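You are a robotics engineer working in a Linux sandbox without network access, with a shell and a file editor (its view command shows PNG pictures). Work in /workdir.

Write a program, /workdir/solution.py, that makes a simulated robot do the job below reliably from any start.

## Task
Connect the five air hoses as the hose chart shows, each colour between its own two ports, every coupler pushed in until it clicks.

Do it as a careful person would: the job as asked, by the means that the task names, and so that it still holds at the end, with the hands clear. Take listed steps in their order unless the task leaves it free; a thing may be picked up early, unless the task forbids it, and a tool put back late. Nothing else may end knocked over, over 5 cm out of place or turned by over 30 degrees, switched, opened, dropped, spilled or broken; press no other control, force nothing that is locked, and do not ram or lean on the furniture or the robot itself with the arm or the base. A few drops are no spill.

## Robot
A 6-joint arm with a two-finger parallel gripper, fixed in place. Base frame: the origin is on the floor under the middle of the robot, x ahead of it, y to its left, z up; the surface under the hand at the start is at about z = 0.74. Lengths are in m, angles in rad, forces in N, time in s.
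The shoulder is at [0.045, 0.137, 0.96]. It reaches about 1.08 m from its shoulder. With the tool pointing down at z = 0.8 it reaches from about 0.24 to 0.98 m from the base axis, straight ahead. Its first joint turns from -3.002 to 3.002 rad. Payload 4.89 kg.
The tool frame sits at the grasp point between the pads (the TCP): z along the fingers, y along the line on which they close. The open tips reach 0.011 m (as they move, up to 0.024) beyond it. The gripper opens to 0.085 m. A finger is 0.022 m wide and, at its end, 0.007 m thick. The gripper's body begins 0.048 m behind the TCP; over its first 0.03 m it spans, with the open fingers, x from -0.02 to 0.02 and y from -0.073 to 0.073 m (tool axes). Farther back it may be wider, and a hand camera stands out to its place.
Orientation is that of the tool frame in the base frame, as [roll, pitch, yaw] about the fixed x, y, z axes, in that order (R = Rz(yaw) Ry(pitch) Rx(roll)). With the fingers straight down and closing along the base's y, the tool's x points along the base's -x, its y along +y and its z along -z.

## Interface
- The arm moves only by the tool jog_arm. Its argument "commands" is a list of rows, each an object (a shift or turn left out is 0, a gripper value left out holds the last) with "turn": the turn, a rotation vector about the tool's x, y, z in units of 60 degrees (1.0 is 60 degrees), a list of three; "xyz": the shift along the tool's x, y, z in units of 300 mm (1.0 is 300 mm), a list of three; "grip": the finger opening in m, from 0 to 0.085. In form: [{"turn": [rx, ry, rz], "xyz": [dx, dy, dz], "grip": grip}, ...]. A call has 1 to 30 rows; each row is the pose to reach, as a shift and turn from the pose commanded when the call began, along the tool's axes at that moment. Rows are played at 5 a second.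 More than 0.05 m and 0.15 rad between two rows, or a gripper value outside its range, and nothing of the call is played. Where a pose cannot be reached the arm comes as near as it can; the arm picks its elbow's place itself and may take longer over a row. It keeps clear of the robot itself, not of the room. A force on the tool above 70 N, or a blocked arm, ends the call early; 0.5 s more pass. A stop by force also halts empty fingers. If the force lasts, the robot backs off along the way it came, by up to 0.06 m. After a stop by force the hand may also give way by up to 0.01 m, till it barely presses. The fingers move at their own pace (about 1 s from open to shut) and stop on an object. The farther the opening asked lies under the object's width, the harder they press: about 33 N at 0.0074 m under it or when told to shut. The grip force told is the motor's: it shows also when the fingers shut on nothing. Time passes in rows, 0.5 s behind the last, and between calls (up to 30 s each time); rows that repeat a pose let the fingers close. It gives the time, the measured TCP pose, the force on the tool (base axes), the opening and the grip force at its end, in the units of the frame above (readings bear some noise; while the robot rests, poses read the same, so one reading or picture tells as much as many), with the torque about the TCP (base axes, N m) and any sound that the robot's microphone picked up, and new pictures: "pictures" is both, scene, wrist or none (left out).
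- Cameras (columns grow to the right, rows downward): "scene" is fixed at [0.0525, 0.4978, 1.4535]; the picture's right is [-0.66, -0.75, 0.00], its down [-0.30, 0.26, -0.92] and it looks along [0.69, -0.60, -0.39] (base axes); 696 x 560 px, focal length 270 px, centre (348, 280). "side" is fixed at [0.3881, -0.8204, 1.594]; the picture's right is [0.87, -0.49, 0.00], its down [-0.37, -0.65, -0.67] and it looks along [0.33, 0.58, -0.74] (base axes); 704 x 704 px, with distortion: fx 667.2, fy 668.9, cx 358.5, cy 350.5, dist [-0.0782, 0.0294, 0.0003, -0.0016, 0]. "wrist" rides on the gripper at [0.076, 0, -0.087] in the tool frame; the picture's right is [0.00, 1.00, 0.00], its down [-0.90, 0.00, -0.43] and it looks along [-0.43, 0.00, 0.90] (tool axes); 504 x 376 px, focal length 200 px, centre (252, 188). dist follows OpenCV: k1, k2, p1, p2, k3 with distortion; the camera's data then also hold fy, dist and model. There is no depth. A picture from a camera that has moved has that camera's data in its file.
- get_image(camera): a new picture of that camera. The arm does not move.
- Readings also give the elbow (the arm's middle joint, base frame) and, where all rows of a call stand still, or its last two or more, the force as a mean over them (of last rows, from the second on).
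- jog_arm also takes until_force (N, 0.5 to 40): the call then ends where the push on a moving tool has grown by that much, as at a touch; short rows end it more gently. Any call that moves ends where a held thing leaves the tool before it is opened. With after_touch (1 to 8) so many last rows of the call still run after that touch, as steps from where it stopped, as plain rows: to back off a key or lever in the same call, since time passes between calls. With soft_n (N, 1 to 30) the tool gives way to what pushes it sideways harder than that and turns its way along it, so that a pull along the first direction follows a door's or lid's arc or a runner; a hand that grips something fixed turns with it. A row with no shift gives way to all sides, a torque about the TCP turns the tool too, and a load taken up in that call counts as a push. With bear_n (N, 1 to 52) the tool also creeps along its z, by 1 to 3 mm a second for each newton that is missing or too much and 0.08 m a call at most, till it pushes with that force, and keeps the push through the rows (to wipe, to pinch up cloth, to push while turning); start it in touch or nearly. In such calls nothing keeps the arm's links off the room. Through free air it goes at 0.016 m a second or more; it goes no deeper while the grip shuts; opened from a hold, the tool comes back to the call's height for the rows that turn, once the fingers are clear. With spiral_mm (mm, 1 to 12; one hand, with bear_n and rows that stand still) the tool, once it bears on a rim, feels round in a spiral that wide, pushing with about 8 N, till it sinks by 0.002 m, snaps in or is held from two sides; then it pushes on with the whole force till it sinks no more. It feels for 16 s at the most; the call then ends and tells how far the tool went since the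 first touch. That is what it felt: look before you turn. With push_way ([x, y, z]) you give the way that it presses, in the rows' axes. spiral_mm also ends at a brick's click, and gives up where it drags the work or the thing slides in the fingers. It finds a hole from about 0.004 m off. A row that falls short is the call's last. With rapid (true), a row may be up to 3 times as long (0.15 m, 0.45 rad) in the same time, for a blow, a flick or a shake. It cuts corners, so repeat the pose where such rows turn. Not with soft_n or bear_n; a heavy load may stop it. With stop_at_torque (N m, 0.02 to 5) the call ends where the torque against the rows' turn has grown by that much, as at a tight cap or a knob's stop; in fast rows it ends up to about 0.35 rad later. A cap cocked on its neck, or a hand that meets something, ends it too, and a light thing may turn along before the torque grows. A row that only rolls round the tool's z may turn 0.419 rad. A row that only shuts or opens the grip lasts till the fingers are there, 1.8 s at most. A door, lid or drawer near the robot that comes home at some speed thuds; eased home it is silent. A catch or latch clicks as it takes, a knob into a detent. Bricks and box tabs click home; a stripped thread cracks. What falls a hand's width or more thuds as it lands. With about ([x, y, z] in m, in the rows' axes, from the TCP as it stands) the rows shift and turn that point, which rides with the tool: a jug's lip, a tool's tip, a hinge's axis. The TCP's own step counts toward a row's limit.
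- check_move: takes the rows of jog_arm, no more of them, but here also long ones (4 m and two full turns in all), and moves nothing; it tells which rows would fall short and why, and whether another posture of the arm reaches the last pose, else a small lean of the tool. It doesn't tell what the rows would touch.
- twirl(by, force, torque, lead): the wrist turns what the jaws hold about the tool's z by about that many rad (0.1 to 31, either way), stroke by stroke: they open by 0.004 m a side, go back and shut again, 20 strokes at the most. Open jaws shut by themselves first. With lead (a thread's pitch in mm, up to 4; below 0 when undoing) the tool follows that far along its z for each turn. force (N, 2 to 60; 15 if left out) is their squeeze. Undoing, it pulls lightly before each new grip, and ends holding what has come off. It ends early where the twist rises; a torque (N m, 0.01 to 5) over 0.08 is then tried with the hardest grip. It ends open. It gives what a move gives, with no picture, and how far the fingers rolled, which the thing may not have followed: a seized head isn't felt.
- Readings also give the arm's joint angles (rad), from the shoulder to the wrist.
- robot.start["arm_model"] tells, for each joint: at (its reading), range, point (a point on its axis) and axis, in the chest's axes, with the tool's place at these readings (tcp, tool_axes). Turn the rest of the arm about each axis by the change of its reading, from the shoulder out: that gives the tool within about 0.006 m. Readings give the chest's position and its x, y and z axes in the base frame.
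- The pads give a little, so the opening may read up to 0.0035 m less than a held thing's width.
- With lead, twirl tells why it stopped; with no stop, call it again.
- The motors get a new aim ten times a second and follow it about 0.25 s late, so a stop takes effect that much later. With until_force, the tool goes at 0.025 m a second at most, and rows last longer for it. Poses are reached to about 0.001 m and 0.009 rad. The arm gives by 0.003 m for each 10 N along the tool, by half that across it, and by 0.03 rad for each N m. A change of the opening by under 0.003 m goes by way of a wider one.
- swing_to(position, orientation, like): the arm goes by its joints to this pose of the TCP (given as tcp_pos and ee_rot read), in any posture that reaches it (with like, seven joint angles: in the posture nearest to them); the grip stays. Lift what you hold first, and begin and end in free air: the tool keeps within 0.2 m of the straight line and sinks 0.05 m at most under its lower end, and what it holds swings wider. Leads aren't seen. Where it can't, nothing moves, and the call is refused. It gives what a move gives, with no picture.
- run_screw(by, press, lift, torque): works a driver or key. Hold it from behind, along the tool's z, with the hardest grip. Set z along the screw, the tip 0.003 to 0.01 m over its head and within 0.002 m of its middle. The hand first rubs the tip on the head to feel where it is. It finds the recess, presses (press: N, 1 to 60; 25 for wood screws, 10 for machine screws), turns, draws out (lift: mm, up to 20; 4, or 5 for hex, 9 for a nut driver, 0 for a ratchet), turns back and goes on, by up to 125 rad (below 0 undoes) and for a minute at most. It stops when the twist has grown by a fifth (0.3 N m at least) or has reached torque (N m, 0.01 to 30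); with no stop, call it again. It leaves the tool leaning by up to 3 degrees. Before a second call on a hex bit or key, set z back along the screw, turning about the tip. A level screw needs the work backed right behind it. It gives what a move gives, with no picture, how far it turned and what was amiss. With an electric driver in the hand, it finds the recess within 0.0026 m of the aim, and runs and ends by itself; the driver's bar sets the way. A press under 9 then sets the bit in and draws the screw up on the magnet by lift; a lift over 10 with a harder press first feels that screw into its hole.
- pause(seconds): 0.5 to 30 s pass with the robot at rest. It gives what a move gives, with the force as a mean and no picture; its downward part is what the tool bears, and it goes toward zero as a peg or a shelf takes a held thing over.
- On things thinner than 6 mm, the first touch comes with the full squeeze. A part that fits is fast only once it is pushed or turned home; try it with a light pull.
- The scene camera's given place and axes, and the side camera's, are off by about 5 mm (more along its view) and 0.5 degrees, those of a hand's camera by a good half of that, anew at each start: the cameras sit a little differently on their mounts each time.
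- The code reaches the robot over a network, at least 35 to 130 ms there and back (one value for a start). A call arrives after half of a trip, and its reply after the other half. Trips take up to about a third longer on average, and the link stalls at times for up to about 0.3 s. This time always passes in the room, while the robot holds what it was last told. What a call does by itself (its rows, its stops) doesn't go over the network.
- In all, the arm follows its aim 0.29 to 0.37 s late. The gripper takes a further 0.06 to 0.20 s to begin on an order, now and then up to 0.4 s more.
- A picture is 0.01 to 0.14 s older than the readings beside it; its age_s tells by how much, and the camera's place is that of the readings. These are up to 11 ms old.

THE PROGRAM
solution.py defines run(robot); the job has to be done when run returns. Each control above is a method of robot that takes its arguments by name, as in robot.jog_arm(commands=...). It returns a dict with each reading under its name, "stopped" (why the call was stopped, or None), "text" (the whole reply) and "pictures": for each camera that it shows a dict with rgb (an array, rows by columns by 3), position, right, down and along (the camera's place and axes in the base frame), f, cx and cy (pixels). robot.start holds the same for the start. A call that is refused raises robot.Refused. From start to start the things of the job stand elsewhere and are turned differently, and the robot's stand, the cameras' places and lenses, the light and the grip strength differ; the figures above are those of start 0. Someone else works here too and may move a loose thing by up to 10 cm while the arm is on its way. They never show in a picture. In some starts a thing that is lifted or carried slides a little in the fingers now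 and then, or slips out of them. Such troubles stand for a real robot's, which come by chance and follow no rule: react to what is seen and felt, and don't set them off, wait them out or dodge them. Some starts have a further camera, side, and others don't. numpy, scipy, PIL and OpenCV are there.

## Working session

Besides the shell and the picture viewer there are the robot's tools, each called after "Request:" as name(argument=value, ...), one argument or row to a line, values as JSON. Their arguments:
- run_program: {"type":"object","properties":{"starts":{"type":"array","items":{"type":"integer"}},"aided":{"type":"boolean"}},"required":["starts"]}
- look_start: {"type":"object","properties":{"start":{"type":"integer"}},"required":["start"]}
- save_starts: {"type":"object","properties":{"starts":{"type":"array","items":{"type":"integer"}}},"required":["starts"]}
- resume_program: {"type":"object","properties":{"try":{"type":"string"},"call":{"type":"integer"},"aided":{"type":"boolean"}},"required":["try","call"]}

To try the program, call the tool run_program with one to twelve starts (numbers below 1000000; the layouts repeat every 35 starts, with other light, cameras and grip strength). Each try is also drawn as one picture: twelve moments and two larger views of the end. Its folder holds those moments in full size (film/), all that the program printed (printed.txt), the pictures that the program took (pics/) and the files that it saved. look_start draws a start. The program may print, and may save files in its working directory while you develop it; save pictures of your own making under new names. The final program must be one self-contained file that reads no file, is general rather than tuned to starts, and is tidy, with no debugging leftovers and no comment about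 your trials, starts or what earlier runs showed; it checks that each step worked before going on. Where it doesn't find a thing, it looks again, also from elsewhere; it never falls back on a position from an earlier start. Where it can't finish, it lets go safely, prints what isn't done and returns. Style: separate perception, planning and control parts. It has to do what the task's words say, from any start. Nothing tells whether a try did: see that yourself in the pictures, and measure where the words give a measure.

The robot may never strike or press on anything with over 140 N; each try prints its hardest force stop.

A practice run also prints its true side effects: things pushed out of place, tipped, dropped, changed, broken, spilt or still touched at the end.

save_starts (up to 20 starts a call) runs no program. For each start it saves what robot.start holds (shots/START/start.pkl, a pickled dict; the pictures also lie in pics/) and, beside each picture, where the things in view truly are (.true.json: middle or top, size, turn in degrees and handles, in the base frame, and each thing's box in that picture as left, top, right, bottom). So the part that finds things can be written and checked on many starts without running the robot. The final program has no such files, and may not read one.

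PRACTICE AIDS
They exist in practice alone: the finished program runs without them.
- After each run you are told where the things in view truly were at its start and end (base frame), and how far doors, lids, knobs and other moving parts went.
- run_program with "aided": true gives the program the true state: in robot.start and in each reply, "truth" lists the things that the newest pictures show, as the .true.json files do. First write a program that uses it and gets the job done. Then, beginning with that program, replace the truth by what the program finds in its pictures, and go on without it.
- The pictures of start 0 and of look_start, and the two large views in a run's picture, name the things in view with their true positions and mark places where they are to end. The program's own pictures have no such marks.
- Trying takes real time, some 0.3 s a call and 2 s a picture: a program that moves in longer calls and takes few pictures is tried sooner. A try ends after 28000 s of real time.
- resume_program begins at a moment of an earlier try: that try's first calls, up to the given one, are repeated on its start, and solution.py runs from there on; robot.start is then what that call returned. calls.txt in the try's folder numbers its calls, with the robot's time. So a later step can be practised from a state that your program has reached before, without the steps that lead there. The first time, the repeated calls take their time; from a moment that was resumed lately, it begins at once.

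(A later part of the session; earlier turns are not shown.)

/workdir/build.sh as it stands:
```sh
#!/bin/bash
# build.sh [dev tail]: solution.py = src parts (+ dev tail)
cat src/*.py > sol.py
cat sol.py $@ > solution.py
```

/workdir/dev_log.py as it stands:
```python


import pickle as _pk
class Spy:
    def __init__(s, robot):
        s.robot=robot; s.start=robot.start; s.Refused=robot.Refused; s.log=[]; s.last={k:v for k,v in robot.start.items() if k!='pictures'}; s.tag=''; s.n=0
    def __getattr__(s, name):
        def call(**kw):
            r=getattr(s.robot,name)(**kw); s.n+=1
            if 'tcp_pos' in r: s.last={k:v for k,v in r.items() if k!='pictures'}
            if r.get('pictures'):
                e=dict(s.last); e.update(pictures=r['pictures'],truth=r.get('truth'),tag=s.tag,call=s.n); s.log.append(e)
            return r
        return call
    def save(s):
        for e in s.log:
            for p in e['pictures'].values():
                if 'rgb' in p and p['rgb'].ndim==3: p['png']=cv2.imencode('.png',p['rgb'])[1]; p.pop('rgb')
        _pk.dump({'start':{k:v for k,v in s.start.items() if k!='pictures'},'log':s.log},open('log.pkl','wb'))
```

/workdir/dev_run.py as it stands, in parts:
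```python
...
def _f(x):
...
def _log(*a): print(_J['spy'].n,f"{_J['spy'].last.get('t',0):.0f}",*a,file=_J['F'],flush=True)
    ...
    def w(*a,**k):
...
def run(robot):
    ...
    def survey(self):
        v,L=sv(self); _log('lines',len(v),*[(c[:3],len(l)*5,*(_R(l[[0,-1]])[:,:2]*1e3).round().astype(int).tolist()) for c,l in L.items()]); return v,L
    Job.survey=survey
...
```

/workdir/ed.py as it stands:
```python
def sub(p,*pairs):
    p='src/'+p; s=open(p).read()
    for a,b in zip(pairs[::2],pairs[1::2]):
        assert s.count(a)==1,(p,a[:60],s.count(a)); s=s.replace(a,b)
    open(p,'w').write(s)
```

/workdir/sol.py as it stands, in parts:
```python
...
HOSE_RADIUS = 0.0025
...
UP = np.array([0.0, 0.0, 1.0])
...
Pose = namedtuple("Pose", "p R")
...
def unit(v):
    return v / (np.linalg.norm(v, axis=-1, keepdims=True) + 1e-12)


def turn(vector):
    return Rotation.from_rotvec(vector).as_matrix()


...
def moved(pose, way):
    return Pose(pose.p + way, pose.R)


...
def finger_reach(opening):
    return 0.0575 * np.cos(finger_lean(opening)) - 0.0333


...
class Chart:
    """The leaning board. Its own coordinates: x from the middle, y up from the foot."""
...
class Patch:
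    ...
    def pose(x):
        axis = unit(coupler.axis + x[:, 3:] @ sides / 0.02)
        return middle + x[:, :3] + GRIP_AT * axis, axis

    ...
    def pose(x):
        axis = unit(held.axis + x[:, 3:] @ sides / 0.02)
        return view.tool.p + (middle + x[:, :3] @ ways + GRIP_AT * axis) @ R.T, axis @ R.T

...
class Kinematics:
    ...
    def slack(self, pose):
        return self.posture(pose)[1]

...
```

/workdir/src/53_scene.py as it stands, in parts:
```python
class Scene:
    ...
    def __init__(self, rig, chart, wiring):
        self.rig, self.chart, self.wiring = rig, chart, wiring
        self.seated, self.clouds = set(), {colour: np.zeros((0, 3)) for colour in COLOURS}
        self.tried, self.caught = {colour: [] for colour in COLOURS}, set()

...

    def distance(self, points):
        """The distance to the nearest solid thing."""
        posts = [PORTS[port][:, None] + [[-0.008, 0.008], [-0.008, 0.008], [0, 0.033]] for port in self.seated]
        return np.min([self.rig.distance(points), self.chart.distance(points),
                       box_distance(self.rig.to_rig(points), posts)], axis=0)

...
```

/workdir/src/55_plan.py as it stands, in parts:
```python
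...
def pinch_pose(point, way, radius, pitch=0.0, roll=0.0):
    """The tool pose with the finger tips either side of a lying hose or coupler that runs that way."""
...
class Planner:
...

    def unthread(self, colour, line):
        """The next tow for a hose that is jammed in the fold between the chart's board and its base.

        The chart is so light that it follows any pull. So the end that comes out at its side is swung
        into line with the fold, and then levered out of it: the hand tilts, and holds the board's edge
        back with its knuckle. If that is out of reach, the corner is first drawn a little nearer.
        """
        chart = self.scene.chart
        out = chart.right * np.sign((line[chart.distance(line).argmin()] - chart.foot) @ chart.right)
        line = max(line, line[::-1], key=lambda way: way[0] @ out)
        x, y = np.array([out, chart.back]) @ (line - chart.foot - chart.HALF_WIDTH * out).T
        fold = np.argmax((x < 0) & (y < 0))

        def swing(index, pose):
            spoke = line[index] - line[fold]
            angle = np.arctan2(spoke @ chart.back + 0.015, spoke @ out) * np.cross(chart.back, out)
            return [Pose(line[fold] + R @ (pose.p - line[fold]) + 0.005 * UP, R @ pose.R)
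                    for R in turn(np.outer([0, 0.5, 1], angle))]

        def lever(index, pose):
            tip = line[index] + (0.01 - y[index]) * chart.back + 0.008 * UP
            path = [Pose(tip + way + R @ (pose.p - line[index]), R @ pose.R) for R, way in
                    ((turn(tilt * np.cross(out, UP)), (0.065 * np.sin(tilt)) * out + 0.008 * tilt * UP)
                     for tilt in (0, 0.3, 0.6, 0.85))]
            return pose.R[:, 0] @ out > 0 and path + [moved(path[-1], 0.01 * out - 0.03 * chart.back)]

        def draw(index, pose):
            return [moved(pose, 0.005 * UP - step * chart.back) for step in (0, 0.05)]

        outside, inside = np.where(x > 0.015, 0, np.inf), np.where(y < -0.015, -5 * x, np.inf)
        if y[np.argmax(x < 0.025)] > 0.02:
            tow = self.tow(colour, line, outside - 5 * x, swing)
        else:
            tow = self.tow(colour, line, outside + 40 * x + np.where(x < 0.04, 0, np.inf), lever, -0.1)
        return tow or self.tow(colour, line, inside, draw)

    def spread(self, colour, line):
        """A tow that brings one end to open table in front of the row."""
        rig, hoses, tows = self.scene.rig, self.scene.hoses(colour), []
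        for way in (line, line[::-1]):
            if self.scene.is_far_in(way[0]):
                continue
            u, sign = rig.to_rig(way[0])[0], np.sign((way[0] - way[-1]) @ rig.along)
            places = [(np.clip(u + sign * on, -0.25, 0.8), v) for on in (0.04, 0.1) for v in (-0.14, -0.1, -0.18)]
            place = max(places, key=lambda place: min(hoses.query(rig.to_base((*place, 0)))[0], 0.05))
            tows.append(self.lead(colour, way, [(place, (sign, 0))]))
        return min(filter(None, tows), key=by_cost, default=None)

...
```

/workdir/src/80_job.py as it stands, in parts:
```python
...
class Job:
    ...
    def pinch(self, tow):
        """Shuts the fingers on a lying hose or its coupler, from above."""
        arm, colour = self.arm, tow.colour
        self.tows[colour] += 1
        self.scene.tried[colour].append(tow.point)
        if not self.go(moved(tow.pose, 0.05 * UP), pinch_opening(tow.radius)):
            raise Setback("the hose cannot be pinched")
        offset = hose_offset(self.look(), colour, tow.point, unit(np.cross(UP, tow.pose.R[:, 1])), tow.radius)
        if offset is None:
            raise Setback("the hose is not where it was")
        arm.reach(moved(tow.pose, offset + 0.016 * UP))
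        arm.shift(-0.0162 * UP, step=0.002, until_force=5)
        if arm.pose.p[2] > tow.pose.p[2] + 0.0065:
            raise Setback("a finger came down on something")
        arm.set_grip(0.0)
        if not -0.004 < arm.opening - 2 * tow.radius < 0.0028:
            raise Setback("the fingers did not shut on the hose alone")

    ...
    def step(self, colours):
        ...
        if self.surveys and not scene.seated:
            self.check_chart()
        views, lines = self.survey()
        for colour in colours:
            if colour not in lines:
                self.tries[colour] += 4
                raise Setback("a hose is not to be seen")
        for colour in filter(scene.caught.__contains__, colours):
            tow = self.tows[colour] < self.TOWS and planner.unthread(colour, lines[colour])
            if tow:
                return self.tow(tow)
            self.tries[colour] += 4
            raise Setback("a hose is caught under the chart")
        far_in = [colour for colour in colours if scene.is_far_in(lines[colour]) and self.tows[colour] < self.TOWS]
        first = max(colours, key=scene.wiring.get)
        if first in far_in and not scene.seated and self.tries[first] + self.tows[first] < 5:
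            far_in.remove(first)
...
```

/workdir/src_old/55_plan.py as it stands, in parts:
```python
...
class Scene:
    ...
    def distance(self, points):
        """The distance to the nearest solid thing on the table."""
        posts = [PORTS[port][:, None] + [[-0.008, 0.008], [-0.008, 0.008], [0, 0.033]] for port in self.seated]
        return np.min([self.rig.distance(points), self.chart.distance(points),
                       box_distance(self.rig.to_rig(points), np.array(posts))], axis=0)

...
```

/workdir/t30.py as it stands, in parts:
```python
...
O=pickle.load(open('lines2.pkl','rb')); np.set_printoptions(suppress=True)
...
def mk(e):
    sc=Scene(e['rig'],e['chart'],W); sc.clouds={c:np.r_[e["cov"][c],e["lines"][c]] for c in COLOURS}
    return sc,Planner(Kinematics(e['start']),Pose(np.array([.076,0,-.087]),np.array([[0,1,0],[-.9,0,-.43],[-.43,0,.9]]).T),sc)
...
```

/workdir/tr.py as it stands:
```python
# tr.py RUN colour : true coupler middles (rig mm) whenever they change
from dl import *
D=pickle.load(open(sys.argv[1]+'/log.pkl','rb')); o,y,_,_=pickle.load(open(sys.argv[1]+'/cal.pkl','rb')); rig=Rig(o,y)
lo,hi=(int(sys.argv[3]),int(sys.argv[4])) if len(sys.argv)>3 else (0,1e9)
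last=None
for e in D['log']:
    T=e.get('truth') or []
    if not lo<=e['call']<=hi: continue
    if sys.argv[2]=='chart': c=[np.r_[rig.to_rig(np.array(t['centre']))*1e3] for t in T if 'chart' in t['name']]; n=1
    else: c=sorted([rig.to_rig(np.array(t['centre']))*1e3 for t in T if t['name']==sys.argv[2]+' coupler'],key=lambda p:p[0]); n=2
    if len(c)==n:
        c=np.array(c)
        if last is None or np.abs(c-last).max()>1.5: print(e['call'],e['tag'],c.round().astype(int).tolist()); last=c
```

```bash
cd /workdir; for s in 145 150 155; do echo == $s; grep -E " X |SETBACK|Error" runs/021_start$s/log.txt | cut -c1-230; done
```

```text
== 145
39 56 X caught {'black'}
39 56 X line [[-260, -110], [-233, -98], [-206, -85], [-180, -71], [-154, -55], [-125, -48], [-97, -38], [-73, -21], [-48, -5], [-29, 18], [-10, 42], [15, 57], [42, 69], [69, 83], [93, 97]]
39 56 X plan (3, 0.0075, array([87., 94.,  7.]))
51 75 X pinched tip [97. 92. 10.] corner [1. 5.] (-104.0, 0) F [-0.1  0.1 -0. ] op 0.0155 z [ 0.33  0.38 -0.87]
56 79 X p0 True tip [95. 94. 16.] corner [1. 4.] (-104.0, 0) F [ 0.1  0.2 -0.2] op 0.0155 z [ 0.33  0.38 -0.87]
61 84 X p1 True tip [120.  41.  17.] corner [1. 4.] (-104.0, 0) F [-0.9 -0.2 -0.2] op 0.0155 z [ 0.44  0.23 -0.87]
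66 90 X p2 True tip [122. -17.  16.] corner [5. 3.] (-104.0, 0) F [-0.8  0.  -0.2] op 0.0155 z [ 0.5   0.07 -0.87]
72 95 X off tip [122. -18.  67.] corner [5. 3.] (-104.0, 0) F [-0.1 -0.  -0. ] op 0.0279 z [ 0.5   0.07 -0.87]
93 126 X caught {'black'} [5. 0. 2.]
93 126 X line [[-256, -107], [-231, -94], [-203, -83], [-176, -70], [-150, -55], [-121, -48], [-93, -38], [-68, -22], [-42, -7], [-16, 9], [10, 22], [39, 20], [68, 13], [97, 6], [124, -4]]
93 126 X plan (3, 0.0075, array([108.,   1.,   7.]))
105 143 X pinched tip [94.  1.  8.] corner [5. 3.] (-104.0, 0) F [-0.1  0.1 -0. ] op 0.0158 z [-0.23  0.09 -0.97]
110 146 X p0 True tip [93.  1. 13.] corner [5. 3.] (-104.0, 0) F [ 0.1 -0.  -0.2] op 0.0158 z [-0.24  0.08 -0.97]
115 150 X p1 True tip [93. -7. 13.] corner [5. 3.] (-104.0, 0) F [-0.1  0.3 -0.4] op 0.0158 z [-0.22  0.1  -0.97]
120 153 X p2 True tip [ 93. -14.  11.] corner [5. 3.] (-104.0, 0) F [-0.4  0.3 -0.2] op 0.0158 z [-0.23  0.11 -0.97]
126 159 X off tip [ 92. -14.  62.] corner [5. 3.] (-104.0, 0) F [-0.2 -0.1 -0.1] op 0.0284 z [-0.23  0.11 -0.97]
147 190 X caught {'black'} [ 5. -4.  2.]
147 190 X line [[128, -14], [100, -4], [73, 7], [45, 17], [16, 23], [-11, 13], [-36, -4], [-62, -19], [-87, -35], [-115, -46], [-144, -53], [-171, -67], [-197, -80], [-225, -92], [-251, -105]]
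147 190 X plan (3, 0.0025, array([73.,  7.,  2.]))
159 206 X pinched tip [55.  5.  3.] corner [5. 3.] (-104.0, 0) F [-0.2 -0.3  0.1] op 0.0042 z [-0.23  0.09 -0.97]
164 210 X p0 True tip [56.  6.  7.] corner [7. 3.] (-104.0, 0) F [-0.8 -0.1 -0.1] op 0.0042 z [-0.23  0.09 -0.97]
169 214 X p1 True tip [52. -9.  7.] corner [13.  6.] (-103.0, 0) F [-0.7 -0.1 -0.1] op 0.0042 z [-0.22  0.12 -0.97]
174 217 X p2 True tip [ 49. -17.   8.] corner [14.  1.] (-104.0, 0) F [-0.5  0.2 -0.2] op 0.0042 z [-0.2   0.14 -0.97]
180 223 X off tip [ 51. -18.  59.] corner [14.  1.] (-104.0, 0) F [0.1 0.  0. ] op 0.0279 z [-0.2   0.14 -0.97]
201 253 X caught {'black'} [14. -3.  2.]
201 253 X line [[-254, -101], [-227, -91], [-200, -80], [-172, -70], [-144, -58], [-115, -50], [-87, -40], [-60, -26], [-35, -11], [-10, 6], [15, 22], [44, 27], [74, 27], [104, 27], [132, 28]]
201 253 X plan (3, 0.0075, array([120.,  28.,   7.]))
213 270 X pinched tip [117.  22.   9.] corner [14.  1.] (-104.0, 0) F [-0.   0.2  0.3] op 0.0146 z [ 0.48  0.1  -0.87]
218 273 X p0 True tip [116.  25.  15.] corner [14.  1.] (-104.0, 0) F [ 0.6 -0.2  0. ] op 0.0146 z [ 0.48  0.09 -0.87]
223 278 X p1 True tip [117.  -4.  14.] corner [17.  4.] (-103.0, 0) F [-1.5  0.1 -0.3] op 0.0146 z [ 0.48  0.02 -0.88]
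228 282 X p2 True tip [111. -24.  15.] corner [21. -1.] (-104.0, 0) F [-1.1  0.4 -0. ] op 0.0146 z [ 0.48 -0.07 -0.88]
234 288 X off tip [111. -24.  65.] corner [21. -1.] (-104.0, 0) F [-0.2  0.   0.1] op 0.0281 z [ 0.48 -0.07 -0.88]
255 318 X caught {'black'} [21. -4.  2.]
== 150
39 56 X caught {'red'}
39 56 X line [[-334, -112], [-308, -101], [-278, -98], [-250, -91], [-222, -82], [-193, -74], [-165, -67], [-136, -59], [-108, -49], [-80, -39], [-53, -28], [-28, -12], [-4, 5], [16, 26], [41, 43], [63, 62]]
39 56 X plan (2, 0.0025, array([-62., -32.,   3.]))
51 75 X pinched tip [-52. -29.   3.] corner [-0. -1.] (-93.0, 0) F [-0.3  0.2  0.1] op 0.0041 z [ 0.23  0.11 -0.97]
56 78 X p0 True tip [-51. -28.   8.] corner [-0. -1.] (-93.0, 0) F [-0.2 -0.  -0.1] op 0.0041 z [ 0.22  0.09 -0.97]
61 83 X p1 True tip [-29. -42.   7.] corner [-20. -37.] (-98.0, 0) F [ 0.1  0.7 -0.3] op 0.0041 z [ 0.22  0.1  -0.97]
67 89 X off tip [-29. -43.  58.] corner [-20. -37.] (-98.0, 0) F [-0.1  0.1 -0.1] op 0.0278 z [ 0.23  0.11 -0.97]
88 122 X caught {'red'} [-21. -43.   2.]
88 122 X line [[-341, -100], [-312, -99], [-283, -101], [-253, -102], [-224, -105], [-194, -104], [-164, -103], [-135, -100], [-105, -98], [-76, -90], [-50, -76], [-31, -54], [-22, -26], [-18, 4], [-13, 33]]
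88 122 X plan (2, 0.0025, array([-149., -101.,    3.]))
100 142 X pinched tip [-112.  -77.    5.] corner [-20. -37.] (-98.0, 0) F [0.2 0.3 0. ] op 0.0038 z [ 0.48  0.06 -0.88]
105 146 X p0 True tip [-114.  -74.   10.] corner [-20. -37.] (-98.0, 0) F [ 0.2  0.2 -0. ] op 0.0038 z [ 0.48  0.05 -0.88]
110 151 X p1 True tip [ -92. -102.   10.] corner [-37. -64.] (-102.0, 0) F [0.3 0.6 0.2] op 0.0038 z [ 0.48  0.06 -0.88]
116 156 X off tip [ -92. -103.   60.] corner [-37. -63.] (-102.0, 0) F [ 0.4 -0.   0.2] op 0.0279 z [ 0.48  0.06 -0.88]
137 188 X caught {'yellow', 'red'} [-35. -63.   2.]
137 188 X line [[-340, -108], [-313, -116], [-288, -128], [-260, -139], [-232, -147], [-202, -152], [-172, -151], [-144, -143], [-115, -135], [-89, -121], [-66, -103], [-47, -80], [-38, -52], [-33, -23], [-27, 6]]
137 188 X plan (2, 0.0025, array([-283., -129.,    3.]))
149 210 X pinched tip [-223. -109.    7.] corner [-37. -63.] (-102.0, 0) F [0.2 0.2 0.1] op 0.0038 z [ 0.4  -0.27 -0.87]
154 213 X p0 True tip [-222. -108.   11.] corner [-37. -63.] (-102.0, 0) F [ 0.1 -0.  -0.1] op 0.0038 z [ 0.42 -0.26 -0.87]
159 218 X p1 True tip [-221. -156.   12.] corner [-38. -65.] (-102.0, 0) F [ 0.4  0.  -0.2] op 0.0038 z [ 0.4  -0.26 -0.88]
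165 224 X off tip [-221. -156.   62.] corner [-38. -65.] (-102.0, 0) F [-0.1  0.1  0.2] op 0.0281 z [ 0.4  -0.26 -0.88]
186 255 X caught {'yellow', 'red'} [-40. -72.   2.]
186 255 X line [[-352, -182], [-324, -180], [-294, -179], [-264, -177], [-234, -173], [-206, -162], [-180, -149], [-154, -135], [-125, -127], [-99, -114], [-75, -97], [-51, -79], [-40, -52], [-36, -23], [-25, 4]]
186 255 X plan None
== 155
39 52 X caught {'black'}
39 52 X line [[-261, -138], [-236, -121], [-210, -107], [-186, -89], [-162, -72], [-134, -62], [-107, -50], [-83, -33], [-57, -19], [-32, -3], [-12, 20], [14, 32], [42, 42], [70, 53], [97, 65]]
39 52 X plan (3, 0.0075, array([90., 63.,  8.]))
51 71 X pinched tip [89. 62.  5.] corner [ 1. -1.] (-75.0, 0) F [0.1 0.  0. ] op 0.0147 z [-0.  0. -1.]
56 74 X p0 True tip [89. 63. 11.] corner [ 1. -1.] (-75.0, 0) F [-0.1 -0.2 -0.1] op 0.0147 z [-0. -0. -1.]
61 79 X p1 True tip [100.  25.  13.] corner [4. 0.] (-75.0, 0) F [-0.8 -0.   0. ] op 0.0147 z [ 0. -0. -1.]
66 83 X p2 True tip [ 99. -15.  11.] corner [ 6. -1.] (-75.0, 0) F [-0.8  0.4 -0.1] op 0.0147 z [ 0.  0. -1.]
72 89 X off tip [100. -15.  62.] corner [ 6. -1.] (-75.0, 0) F [-0.2  0.1  0.2] op 0.0275 z [ 0.  0. -1.]
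93 117 X caught {'black'} [ 5. -0.  2.]
93 117 X line [[-257, -134], [-230, -121], [-205, -105], [-181, -88], [-156, -71], [-128, -62], [-101, -49], [-77, -32], [-51, -18], [-25, -2], [-1, 15], [28, 14], [56, 5], [85, -3], [113, -12]]
93 117 X plan (5, 0.0025, array([32., 13.,  2.]))
104 134 X pinched tip [17. 14.  6.] corner [ 6. -1.] (-75.0, 0) F [-0.2 -0.4  0. ] op 0.0042 z [-0.47  0.11 -0.88]
109 137 X p0 True tip [16. 11. 12.] corner [7. 0.] (-75.0, 0) F [-0.7  0.1 -0.8] op 0.0042 z [-0.47  0.11 -0.88]
114 141 X p1 True tip [20.  9. 14.] corner [22.  2.] (-76.0, 0) F [-0.4  0.4 -0.2] op 0.0042 z [-0.19  0.12 -0.98]
119 144 X p2 True tip [23.  8. 13.] corner [37.  4.] (-77.0, 0) F [-0.2  0.2  0.4] op 0.0042 z [ 0.11  0.12 -0.99]
124 148 X p3 True tip [30.  6. 12.] corner [44.  4.] (-79.0, 0) F [1.7 0.2 3.7] op 0.0042 z [ 0.34  0.12 -0.93]
129 152 X p4 True tip [25. -0. 12.] corner [ 58. -18.] (-77.0, 0) F [-0.8 -0.1  0.9] op 0.0042 z [ 0.36  0.11 -0.93]
135 157 X off tip [25. -3. 63.] corner [ 57. -15.] (-77.0, 0) F [0.4 0.1 0.2] op 0.0279 z [ 0.37  0.11 -0.92]
156 185 X caught {'black'} [ 57. -13.   2.]
156 185 X line [[170, -34], [143, -24], [114, -15], [85, -6], [58, -7], [38, -29], [14, -47], [-13, -59], [-40, -71], [-69, -77], [-98, -77], [-127, -84], [-156, -90], [-186, -95]]
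156 185 X plan (5, 0.0025, array([85., -6.,  2.]))
168 203 X pinched tip [30.  6.  0.] corner [ 56. -14.] (-77.0, 0) F [-0.4 -1.9  2.6] op 0.0035 z [ 0.01  0.   -1.  ]
173 206 X p0 True tip [24.  5.  6.] corner [62. -8.] (-78.0, 0) F [-0.3 -0.  -1.3] op 0.0035 z [ 0. -0. -1.]
178 209 X p1 True tip [22.  4. 11.] corner [83. -5.] (-79.0, 0) F [-0.3 -0.  -1.6] op 0.0035 z [ 0.29  0.01 -0.96]
183 213 X p2 True tip [41. -6. 15.] corner [82. -1.] (-84.0, 0) F [ 0.6 -0.2  0.5] op 0.0035 z [ 0.56  0.02 -0.83]
188 216 X p3 False tip [ 50. -10.  16.] corner [76.  4.] (-84.0, 0) F [-0.2  0.3 -0.1] op 0.0035 z [ 0.63  0.03 -0.78]
194 222 X off tip [ 49. -11.  67.] corner [76.  4.] (-84.0, 0) F [-0.1 -0.1  0.1] op 0.0276 z [ 0.63  0.03 -0.78]
215 253 X caught {'black'} [75.  4.  2.]
215 253 X line [[180, -49], [158, -30], [135, -11], [112, 8], [88, 13], [64, -5], [38, -18], [10, -31], [-17, -42], [-46, -50], [-75, -57], [-103, -68], [-131, -77], [-159, -88]]
215 253 X plan (5, 0.0025, array([96., 18.,  2.]))
227 272 X pinched tip [25.  3.  1.] corner [72.  7.] (-84.0, 0) F [0.9 0.4 2.9] op 0.0034 z [-0.   -0.01 -1.  ]
232 275 X p0 True tip [24. -1.  7.] corner [73. 14.] (-85.0, 0) F [ 0.4 -0.2 -1.6] op 0.0034 z [-0.  0. -1.]
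237 279 X p1 True tip [43. -2. 10.] corner [73. 15.] (-85.0, 0) F [ 0.3 -0.   0.2] op 0.0034 z [ 0.29  0.04 -0.96]
242 282 X p2 True tip [62. -4. 15.] corner [73. 15.] (-85.0, 0) F [-0.2  0.1  0.1] op 0.0034 z [ 0.56  0.09 -0.82]
247 286 X p3 True tip [74. -2. 16.] corner [72. 15.] (-85.0, 0) F [0.8 0.5 1. ] op 0.0034 z [ 0.74  0.12 -0.66]
252 290 X p4 True tip [ 85. -34.  16.] corner [72. 15.] (-85.0, 0) F [0.  0.5 0.5] op 0.0034 z [ 0.74  0.11 -0.66]
258 295 X off tip [ 84. -33.  65.] corner [72. 15.] (-85.0, 0) F [ 0.1  0.  -0.3] op 0.0278 z [ 0.74  0.11 -0.66]
279 326 X caught set() [73. 17.  2.]
```

```bash
cd /workdir; python tr.py runs/021_start155 chart | sed -n '1p;$p'; python - <<'EOF'
from ed import sub
s=open('src/55_plan.py').read()
a=s.index('        def lever(index, pose):'); b=s.index('    def spread(')
new='''        def lever(index, pose):
            tips = pose.p + finger_reach(0.005) * pose.R[:, 2]
            start = np.r_[tips[:2], self.scene.rig.table] + (0.01 - y[index]) * chart.back
            path = []
            for tilt in (0.3, 0.6, 0.9):
                R = turn((tilt - np.arcsin(pose.R[:, 2] @ out)) * np.cross(out, UP))
                way = 0.07 * (np.sin(tilt) - 0.3) * out + (0.008 + 0.01 * tilt) * UP
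                path.append(Pose(start + way + R @ (pose.p - tips), R @ pose.R))
            return pose.R[:, 0] @ out > 0 and path + [moved(path[-1], 0.008 * out - 0.025 * chart.back)]

        def draw(index, pose):
            return [moved(pose, 0.005 * UP + step * unit(line[index] - line[fold])) for step in (0, 0.05)]

        outside, inside = np.where(x > 0.015, 0, np.inf), np.where(y < -0.015, -5 * x, np.inf)
        if y[np.argmax(x < 0.025)] > 0.028:
            tow = self.tow(colour, line, outside - 5 * x, swing)
        else:
            tow = self.tow(colour, line, outside + 40 * x + np.where(x < 0.04, 0, np.inf), lever, -0.1)
        return tow or self.tow(colour, line, inside, draw)

'''
open('src/55_plan.py','w').write(s[:a]+new+s[b:])
EOF
./build.sh; cat > t32.py <<'EOF'
from t30 import *
for k in (5,10,15):
    e=O[k]; rig=e['rig']; sc,P=mk(e); col='red' if k==10 else 'black'; L=e['lines'][col]; ch=sc.chart
    out=ch.right*np.sign((L[ch.distance(L).argmin()]-ch.foot)@ch.right); c=ch.foot+.21*out; A=np.array([out,ch.back,UP])
    F=lambda p:(A@(p-c)*1e3).round().astype(int).tolist()
    for sh in (0,.04,.08) if k==10 else (0,):
        d=sh*(-.86*out-.5*ch.back)
        ch2=Chart(ch.foot+d,ch.yaw); sc.chart=ch2; c=ch2.foot+.21*out; L2=L+d; sc.clouds[col]=np.r_[e['cov'][col],L]+d
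        t=time.time(); T=P.unthread(col,L2); print(k,sh,T and (round(T.cost,2),T.radius,F(T.point),(A@T.pose.R[:,2]).round(2),len(T.path),F(T.path[-1].p)),round(time.time()-t))
        L3=max(L2,L2[::-1],key=lambda w:w[0]@out).copy(); xy=(L3-c)@A.T; f=np.argmax(xy[:,1]<0); L3[:f]=L3[f]+np.arange(f,0,-1)[:,None]*.005*unit(out+.28*ch.back)
        sc.clouds[col]=L3; T=P.unthread(col,L3); print('   lever',T and (round(T.cost,2),T.radius,F(T.point),(A@T.pose.R[:,2]).round(2),len(T.path),F(T.path[-1].p)))
        print('   slack', [round(P.kinematics.slack(pinch_pose(c+.03*out+.01*ch.back,out,HOSE_RADIUS,p,r)),3) for p,r in ((0,0),(.25,0),(.5,0),(.25,.16),(.25,-.16),(.9,0))])
EOF
python t32.py
```

```text
6  [[446, 327, 133]]
230 p0 True [[396, 289, 134]]
5 0 (np.float64(0.45), 0.0075, [91, 91, 5], array([ 0.29,  0.41, -0.87]), 3, [118, -18, 35]) 0
   lever (np.float64(1.5), 0.0025, [30, 18, 0], array([-0.02,  0.08, -1.  ]), 4, [53, -17, 30])
   slack [np.float64(-0.007), np.float64(-0.004), np.float64(-0.004), np.float64(0.038), np.float64(-0.048), np.float64(-0.013)]
10 0 (np.float64(0.45), 0.0025, [-65, -34, 1], array([ 0.23,  0.1 , -0.97]), 2, [-105, -56, 29]) 0
   lever (np.float64(0.45), 0.0025, [-65, -34, 1], array([ 0.23,  0.1 , -0.97]), 2, [-105, -56, 29])
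   slack [np.float64(-0.061), np.float64(-0.049), np.float64(-0.039), np.float64(-0.009), np.float64(-0.092), np.float64(-0.037)]
10 0.04 (np.float64(0.6), 0.0025, [-120, -56, 1], array([ 0.,  0., -1.]), 2, [-165, -78, 27]) 0
   lever (np.float64(0.6), 0.0025, [-120, -56, 1], array([ 0.,  0., -1.]), 2, [-165, -78, 27])
   slack [np.float64(-0.034), np.float64(-0.023), np.float64(-0.015), np.float64(0.017), np.float64(-0.067), np.float64(-0.015)]
10 0.08 (np.float64(1.0), 0.0075, [52, 58, 5], array([ 0.01,  0.36, -0.93]), 3, [80, -22, 39]) 0
   lever (np.float64(1.67), 0.0025, [34, 9, 0], array([-0.02,  0.08, -1.  ]), 4, [57, -17, 30])
   slack [np.float64(-0.007), np.float64(0.002), np.float64(0.008), np.float64(0.042), np.float64(-0.042), np.float64(0.006)]
15 0 (np.float64(-0.43), 0.0075, [87, 61, 6], array([ 0.,  0., -1.]), 3, [103, -13, 34]) 0
   lever (np.float64(0.43), 0.0025, [-86, -35, 1], array([ 0.,  0., -1.]), 2, [-131, -58, 27])
   slack [np.float64(0.049), np.float64(0.021), np.float64(-0.016), np.float64(-0.019), np.float64(0.061), np.float64(-0.082)]
```

```bash
cd /workdir; python - <<'EOF'
from ed import sub
s=open('src/55_plan.py').read()
a=s.index('    def unthread('); b=s.index('    def spread(')
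new='''    def unthread(self, colour, line):
        """The next tow for a hose that is jammed in the fold between the chart's board and its base.

        The chart is so light that it follows any pull. So the end that comes out at its side is swung
        into line with the fold, and then levered out of it: the hand tilts, and holds the board's edge
        back with its knuckle. If that is out of reach, the corner is drawn nearer for the while.
        """
        chart, table = self.scene.chart, self.scene.rig.table
        side = np.sign((line[chart.distance(line).argmin()] - chart.foot) @ chart.right)
        out, astray = side * chart.right, chart.corner(side) - self.scene.chart_at_first.corner(side)
        line = max(line, line[::-1], key=lambda way: way[0] @ out)
        x, y = np.array([out, chart.back]) @ (line - chart.corner(side)).T
        fold = line[np.argmax((x < 0) & (y < 0))]

        def swing(index, pose):
            spoke = line[index] - fold
            angle = np.arctan2(spoke @ chart.back + 0.015, spoke @ out) * np.cross(chart.back, out)
            return [Pose(fold + R @ (pose.p - fold) + 0.005 * UP, R @ pose.R) for R in turn(np.outer([0, 0.5, 1], angle))]

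        def lever(index, pose):
            tips = pose.p + finger_reach(2 * HOSE_RADIUS) * pose.R[:, 2]
            start = np.r_[tips[:2], table] + (0.014 - y[index]) * chart.back
            for share, roll in product((1, 0.5, 0), (0, 0.1, 0.2, 0.3)) if pose.R[:, 0] @ out > 0 else ():
                path = []
                for tilt, on, put_back in ((0, 0, 0), (0, 0, share), (0.3, 0, share), (0.6, 0.019, share), (0.9, 0.035, share)):
                    R = turn(roll * np.cross(chart.back, UP) + (tilt - np.arcsin(pose.R[:, 2] @ out)) * np.cross(out, UP))
                    way = on * out + (0.008 + 0.01 * tilt) * UP - put_back * astray
                    path.append(Pose(start + way + R @ (pose.p - tips), R @ pose.R))
                if all(map(self.kinematics.reaches, path)):
                    return path + [moved(path[-1], 0.008 * out - 0.025 * chart.back)]
            return None

        def draw(index, pose):
            return [moved(pose, 0.005 * UP + step * unit(line[index] - fold)) for step in (0, 0.05)]

        outside, inside = np.where(x > 0.015, 0, np.inf), np.where(y < -0.015, -5 * x, np.inf)
        if y[np.argmax(x < 0.025)] > 0.028:
            tow = self.tow(colour, line, outside - 5 * x, swing)
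        else:
            tow = self.tow(colour, line, outside + np.where(x < 0.045, 40 * x, np.inf), lever, -np.inf)
        return tow or self.tow(colour, line, inside, draw)

'''
open('src/55_plan.py','w').write(s[:a]+new+s[b:])
sub('25_chart.py','''    def distance(self, points):''','''    def corner(self, side):
        return self.foot + side * self.HALF_WIDTH * self.right

    def distance(self, points):''')
sub('53_scene.py','self.rig, self.chart, self.wiring = rig, chart, wiring','self.rig, self.chart, self.chart_at_first, self.wiring = rig, chart, chart, wiring')
EOF
./build.sh; python t32.py | grep -v slack
```

```text
5 0 (np.float64(0.45), 0.0075, [91, 91, 5], array([ 0.29,  0.41, -0.87]), 3, [118, -18, 35]) 0
   lever (np.float64(1.5), 0.0025, [30, 18, 0], array([-0.02,  0.08, -1.  ]), 6, [54, -13, 30])
10 0 (np.float64(0.45), 0.0025, [-65, -34, 1], array([ 0.23,  0.1 , -0.97]), 2, [-105, -56, 29]) 0
   lever (np.float64(0.45), 0.0025, [-65, -34, 1], array([ 0.23,  0.1 , -0.97]), 2, [-105, -56, 29])
10 0.04 (np.float64(0.6), 0.0025, [-120, -56, 1], array([ 0.,  0., -1.]), 2, [-165, -78, 27]) 0
   lever (np.float64(0.6), 0.0025, [-120, -56, 1], array([ 0.,  0., -1.]), 2, [-165, -78, 27])
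10 0.08 (np.float64(1.0), 0.0075, [52, 58, 5], array([ 0.01,  0.36, -0.93]), 3, [80, -22, 39]) 0
   lever (np.float64(1.67), 0.0025, [34, 9, 0], array([-0.02,  0.08, -1.  ]), 6, [127, 23, 29])
15 0 (np.float64(-0.43), 0.0075, [87, 61, 6], array([ 0.,  0., -1.]), 3, [103, -13, 34]) 0
   lever (np.float64(1.61), 0.0025, [32, 14, 0], array([-0.02,  0.08, -1.  ]), 6, [57, -19, 29])
```

```bash
cd /workdir; python - <<'EOF'
from ed import sub
sub('80_job.py','''        self.tows[colour] += 1
        self.scene.tried''','''        self.tows["chart" if colour in self.scene.caught else colour] += 1
        self.scene.tried''','''tow = self.tows[colour] < self.TOWS and planner.unthread''','''tow = self.tows["chart"] < 2 * self.TOWS and planner.unthread''')
s=open('dev_run.py').read()
s=s.replace("v,L=sv(self); _log('lines'","v,L=sv(self); sc=self.scene; m=lambda c:c.foot+0.0968*c.back; _log('chart',_f((m(sc.chart)-m(sc.chart_at_first))*1e3),round(np.degrees(sc.chart.yaw-sc.chart_at_first.yaw)),sc.caught); _log('lines'")
open('dev_run.py','w').write(s)
EOF
./build.sh dev_log.py dev_run.py; python -c "import solution"
```

```text
(no output)
```

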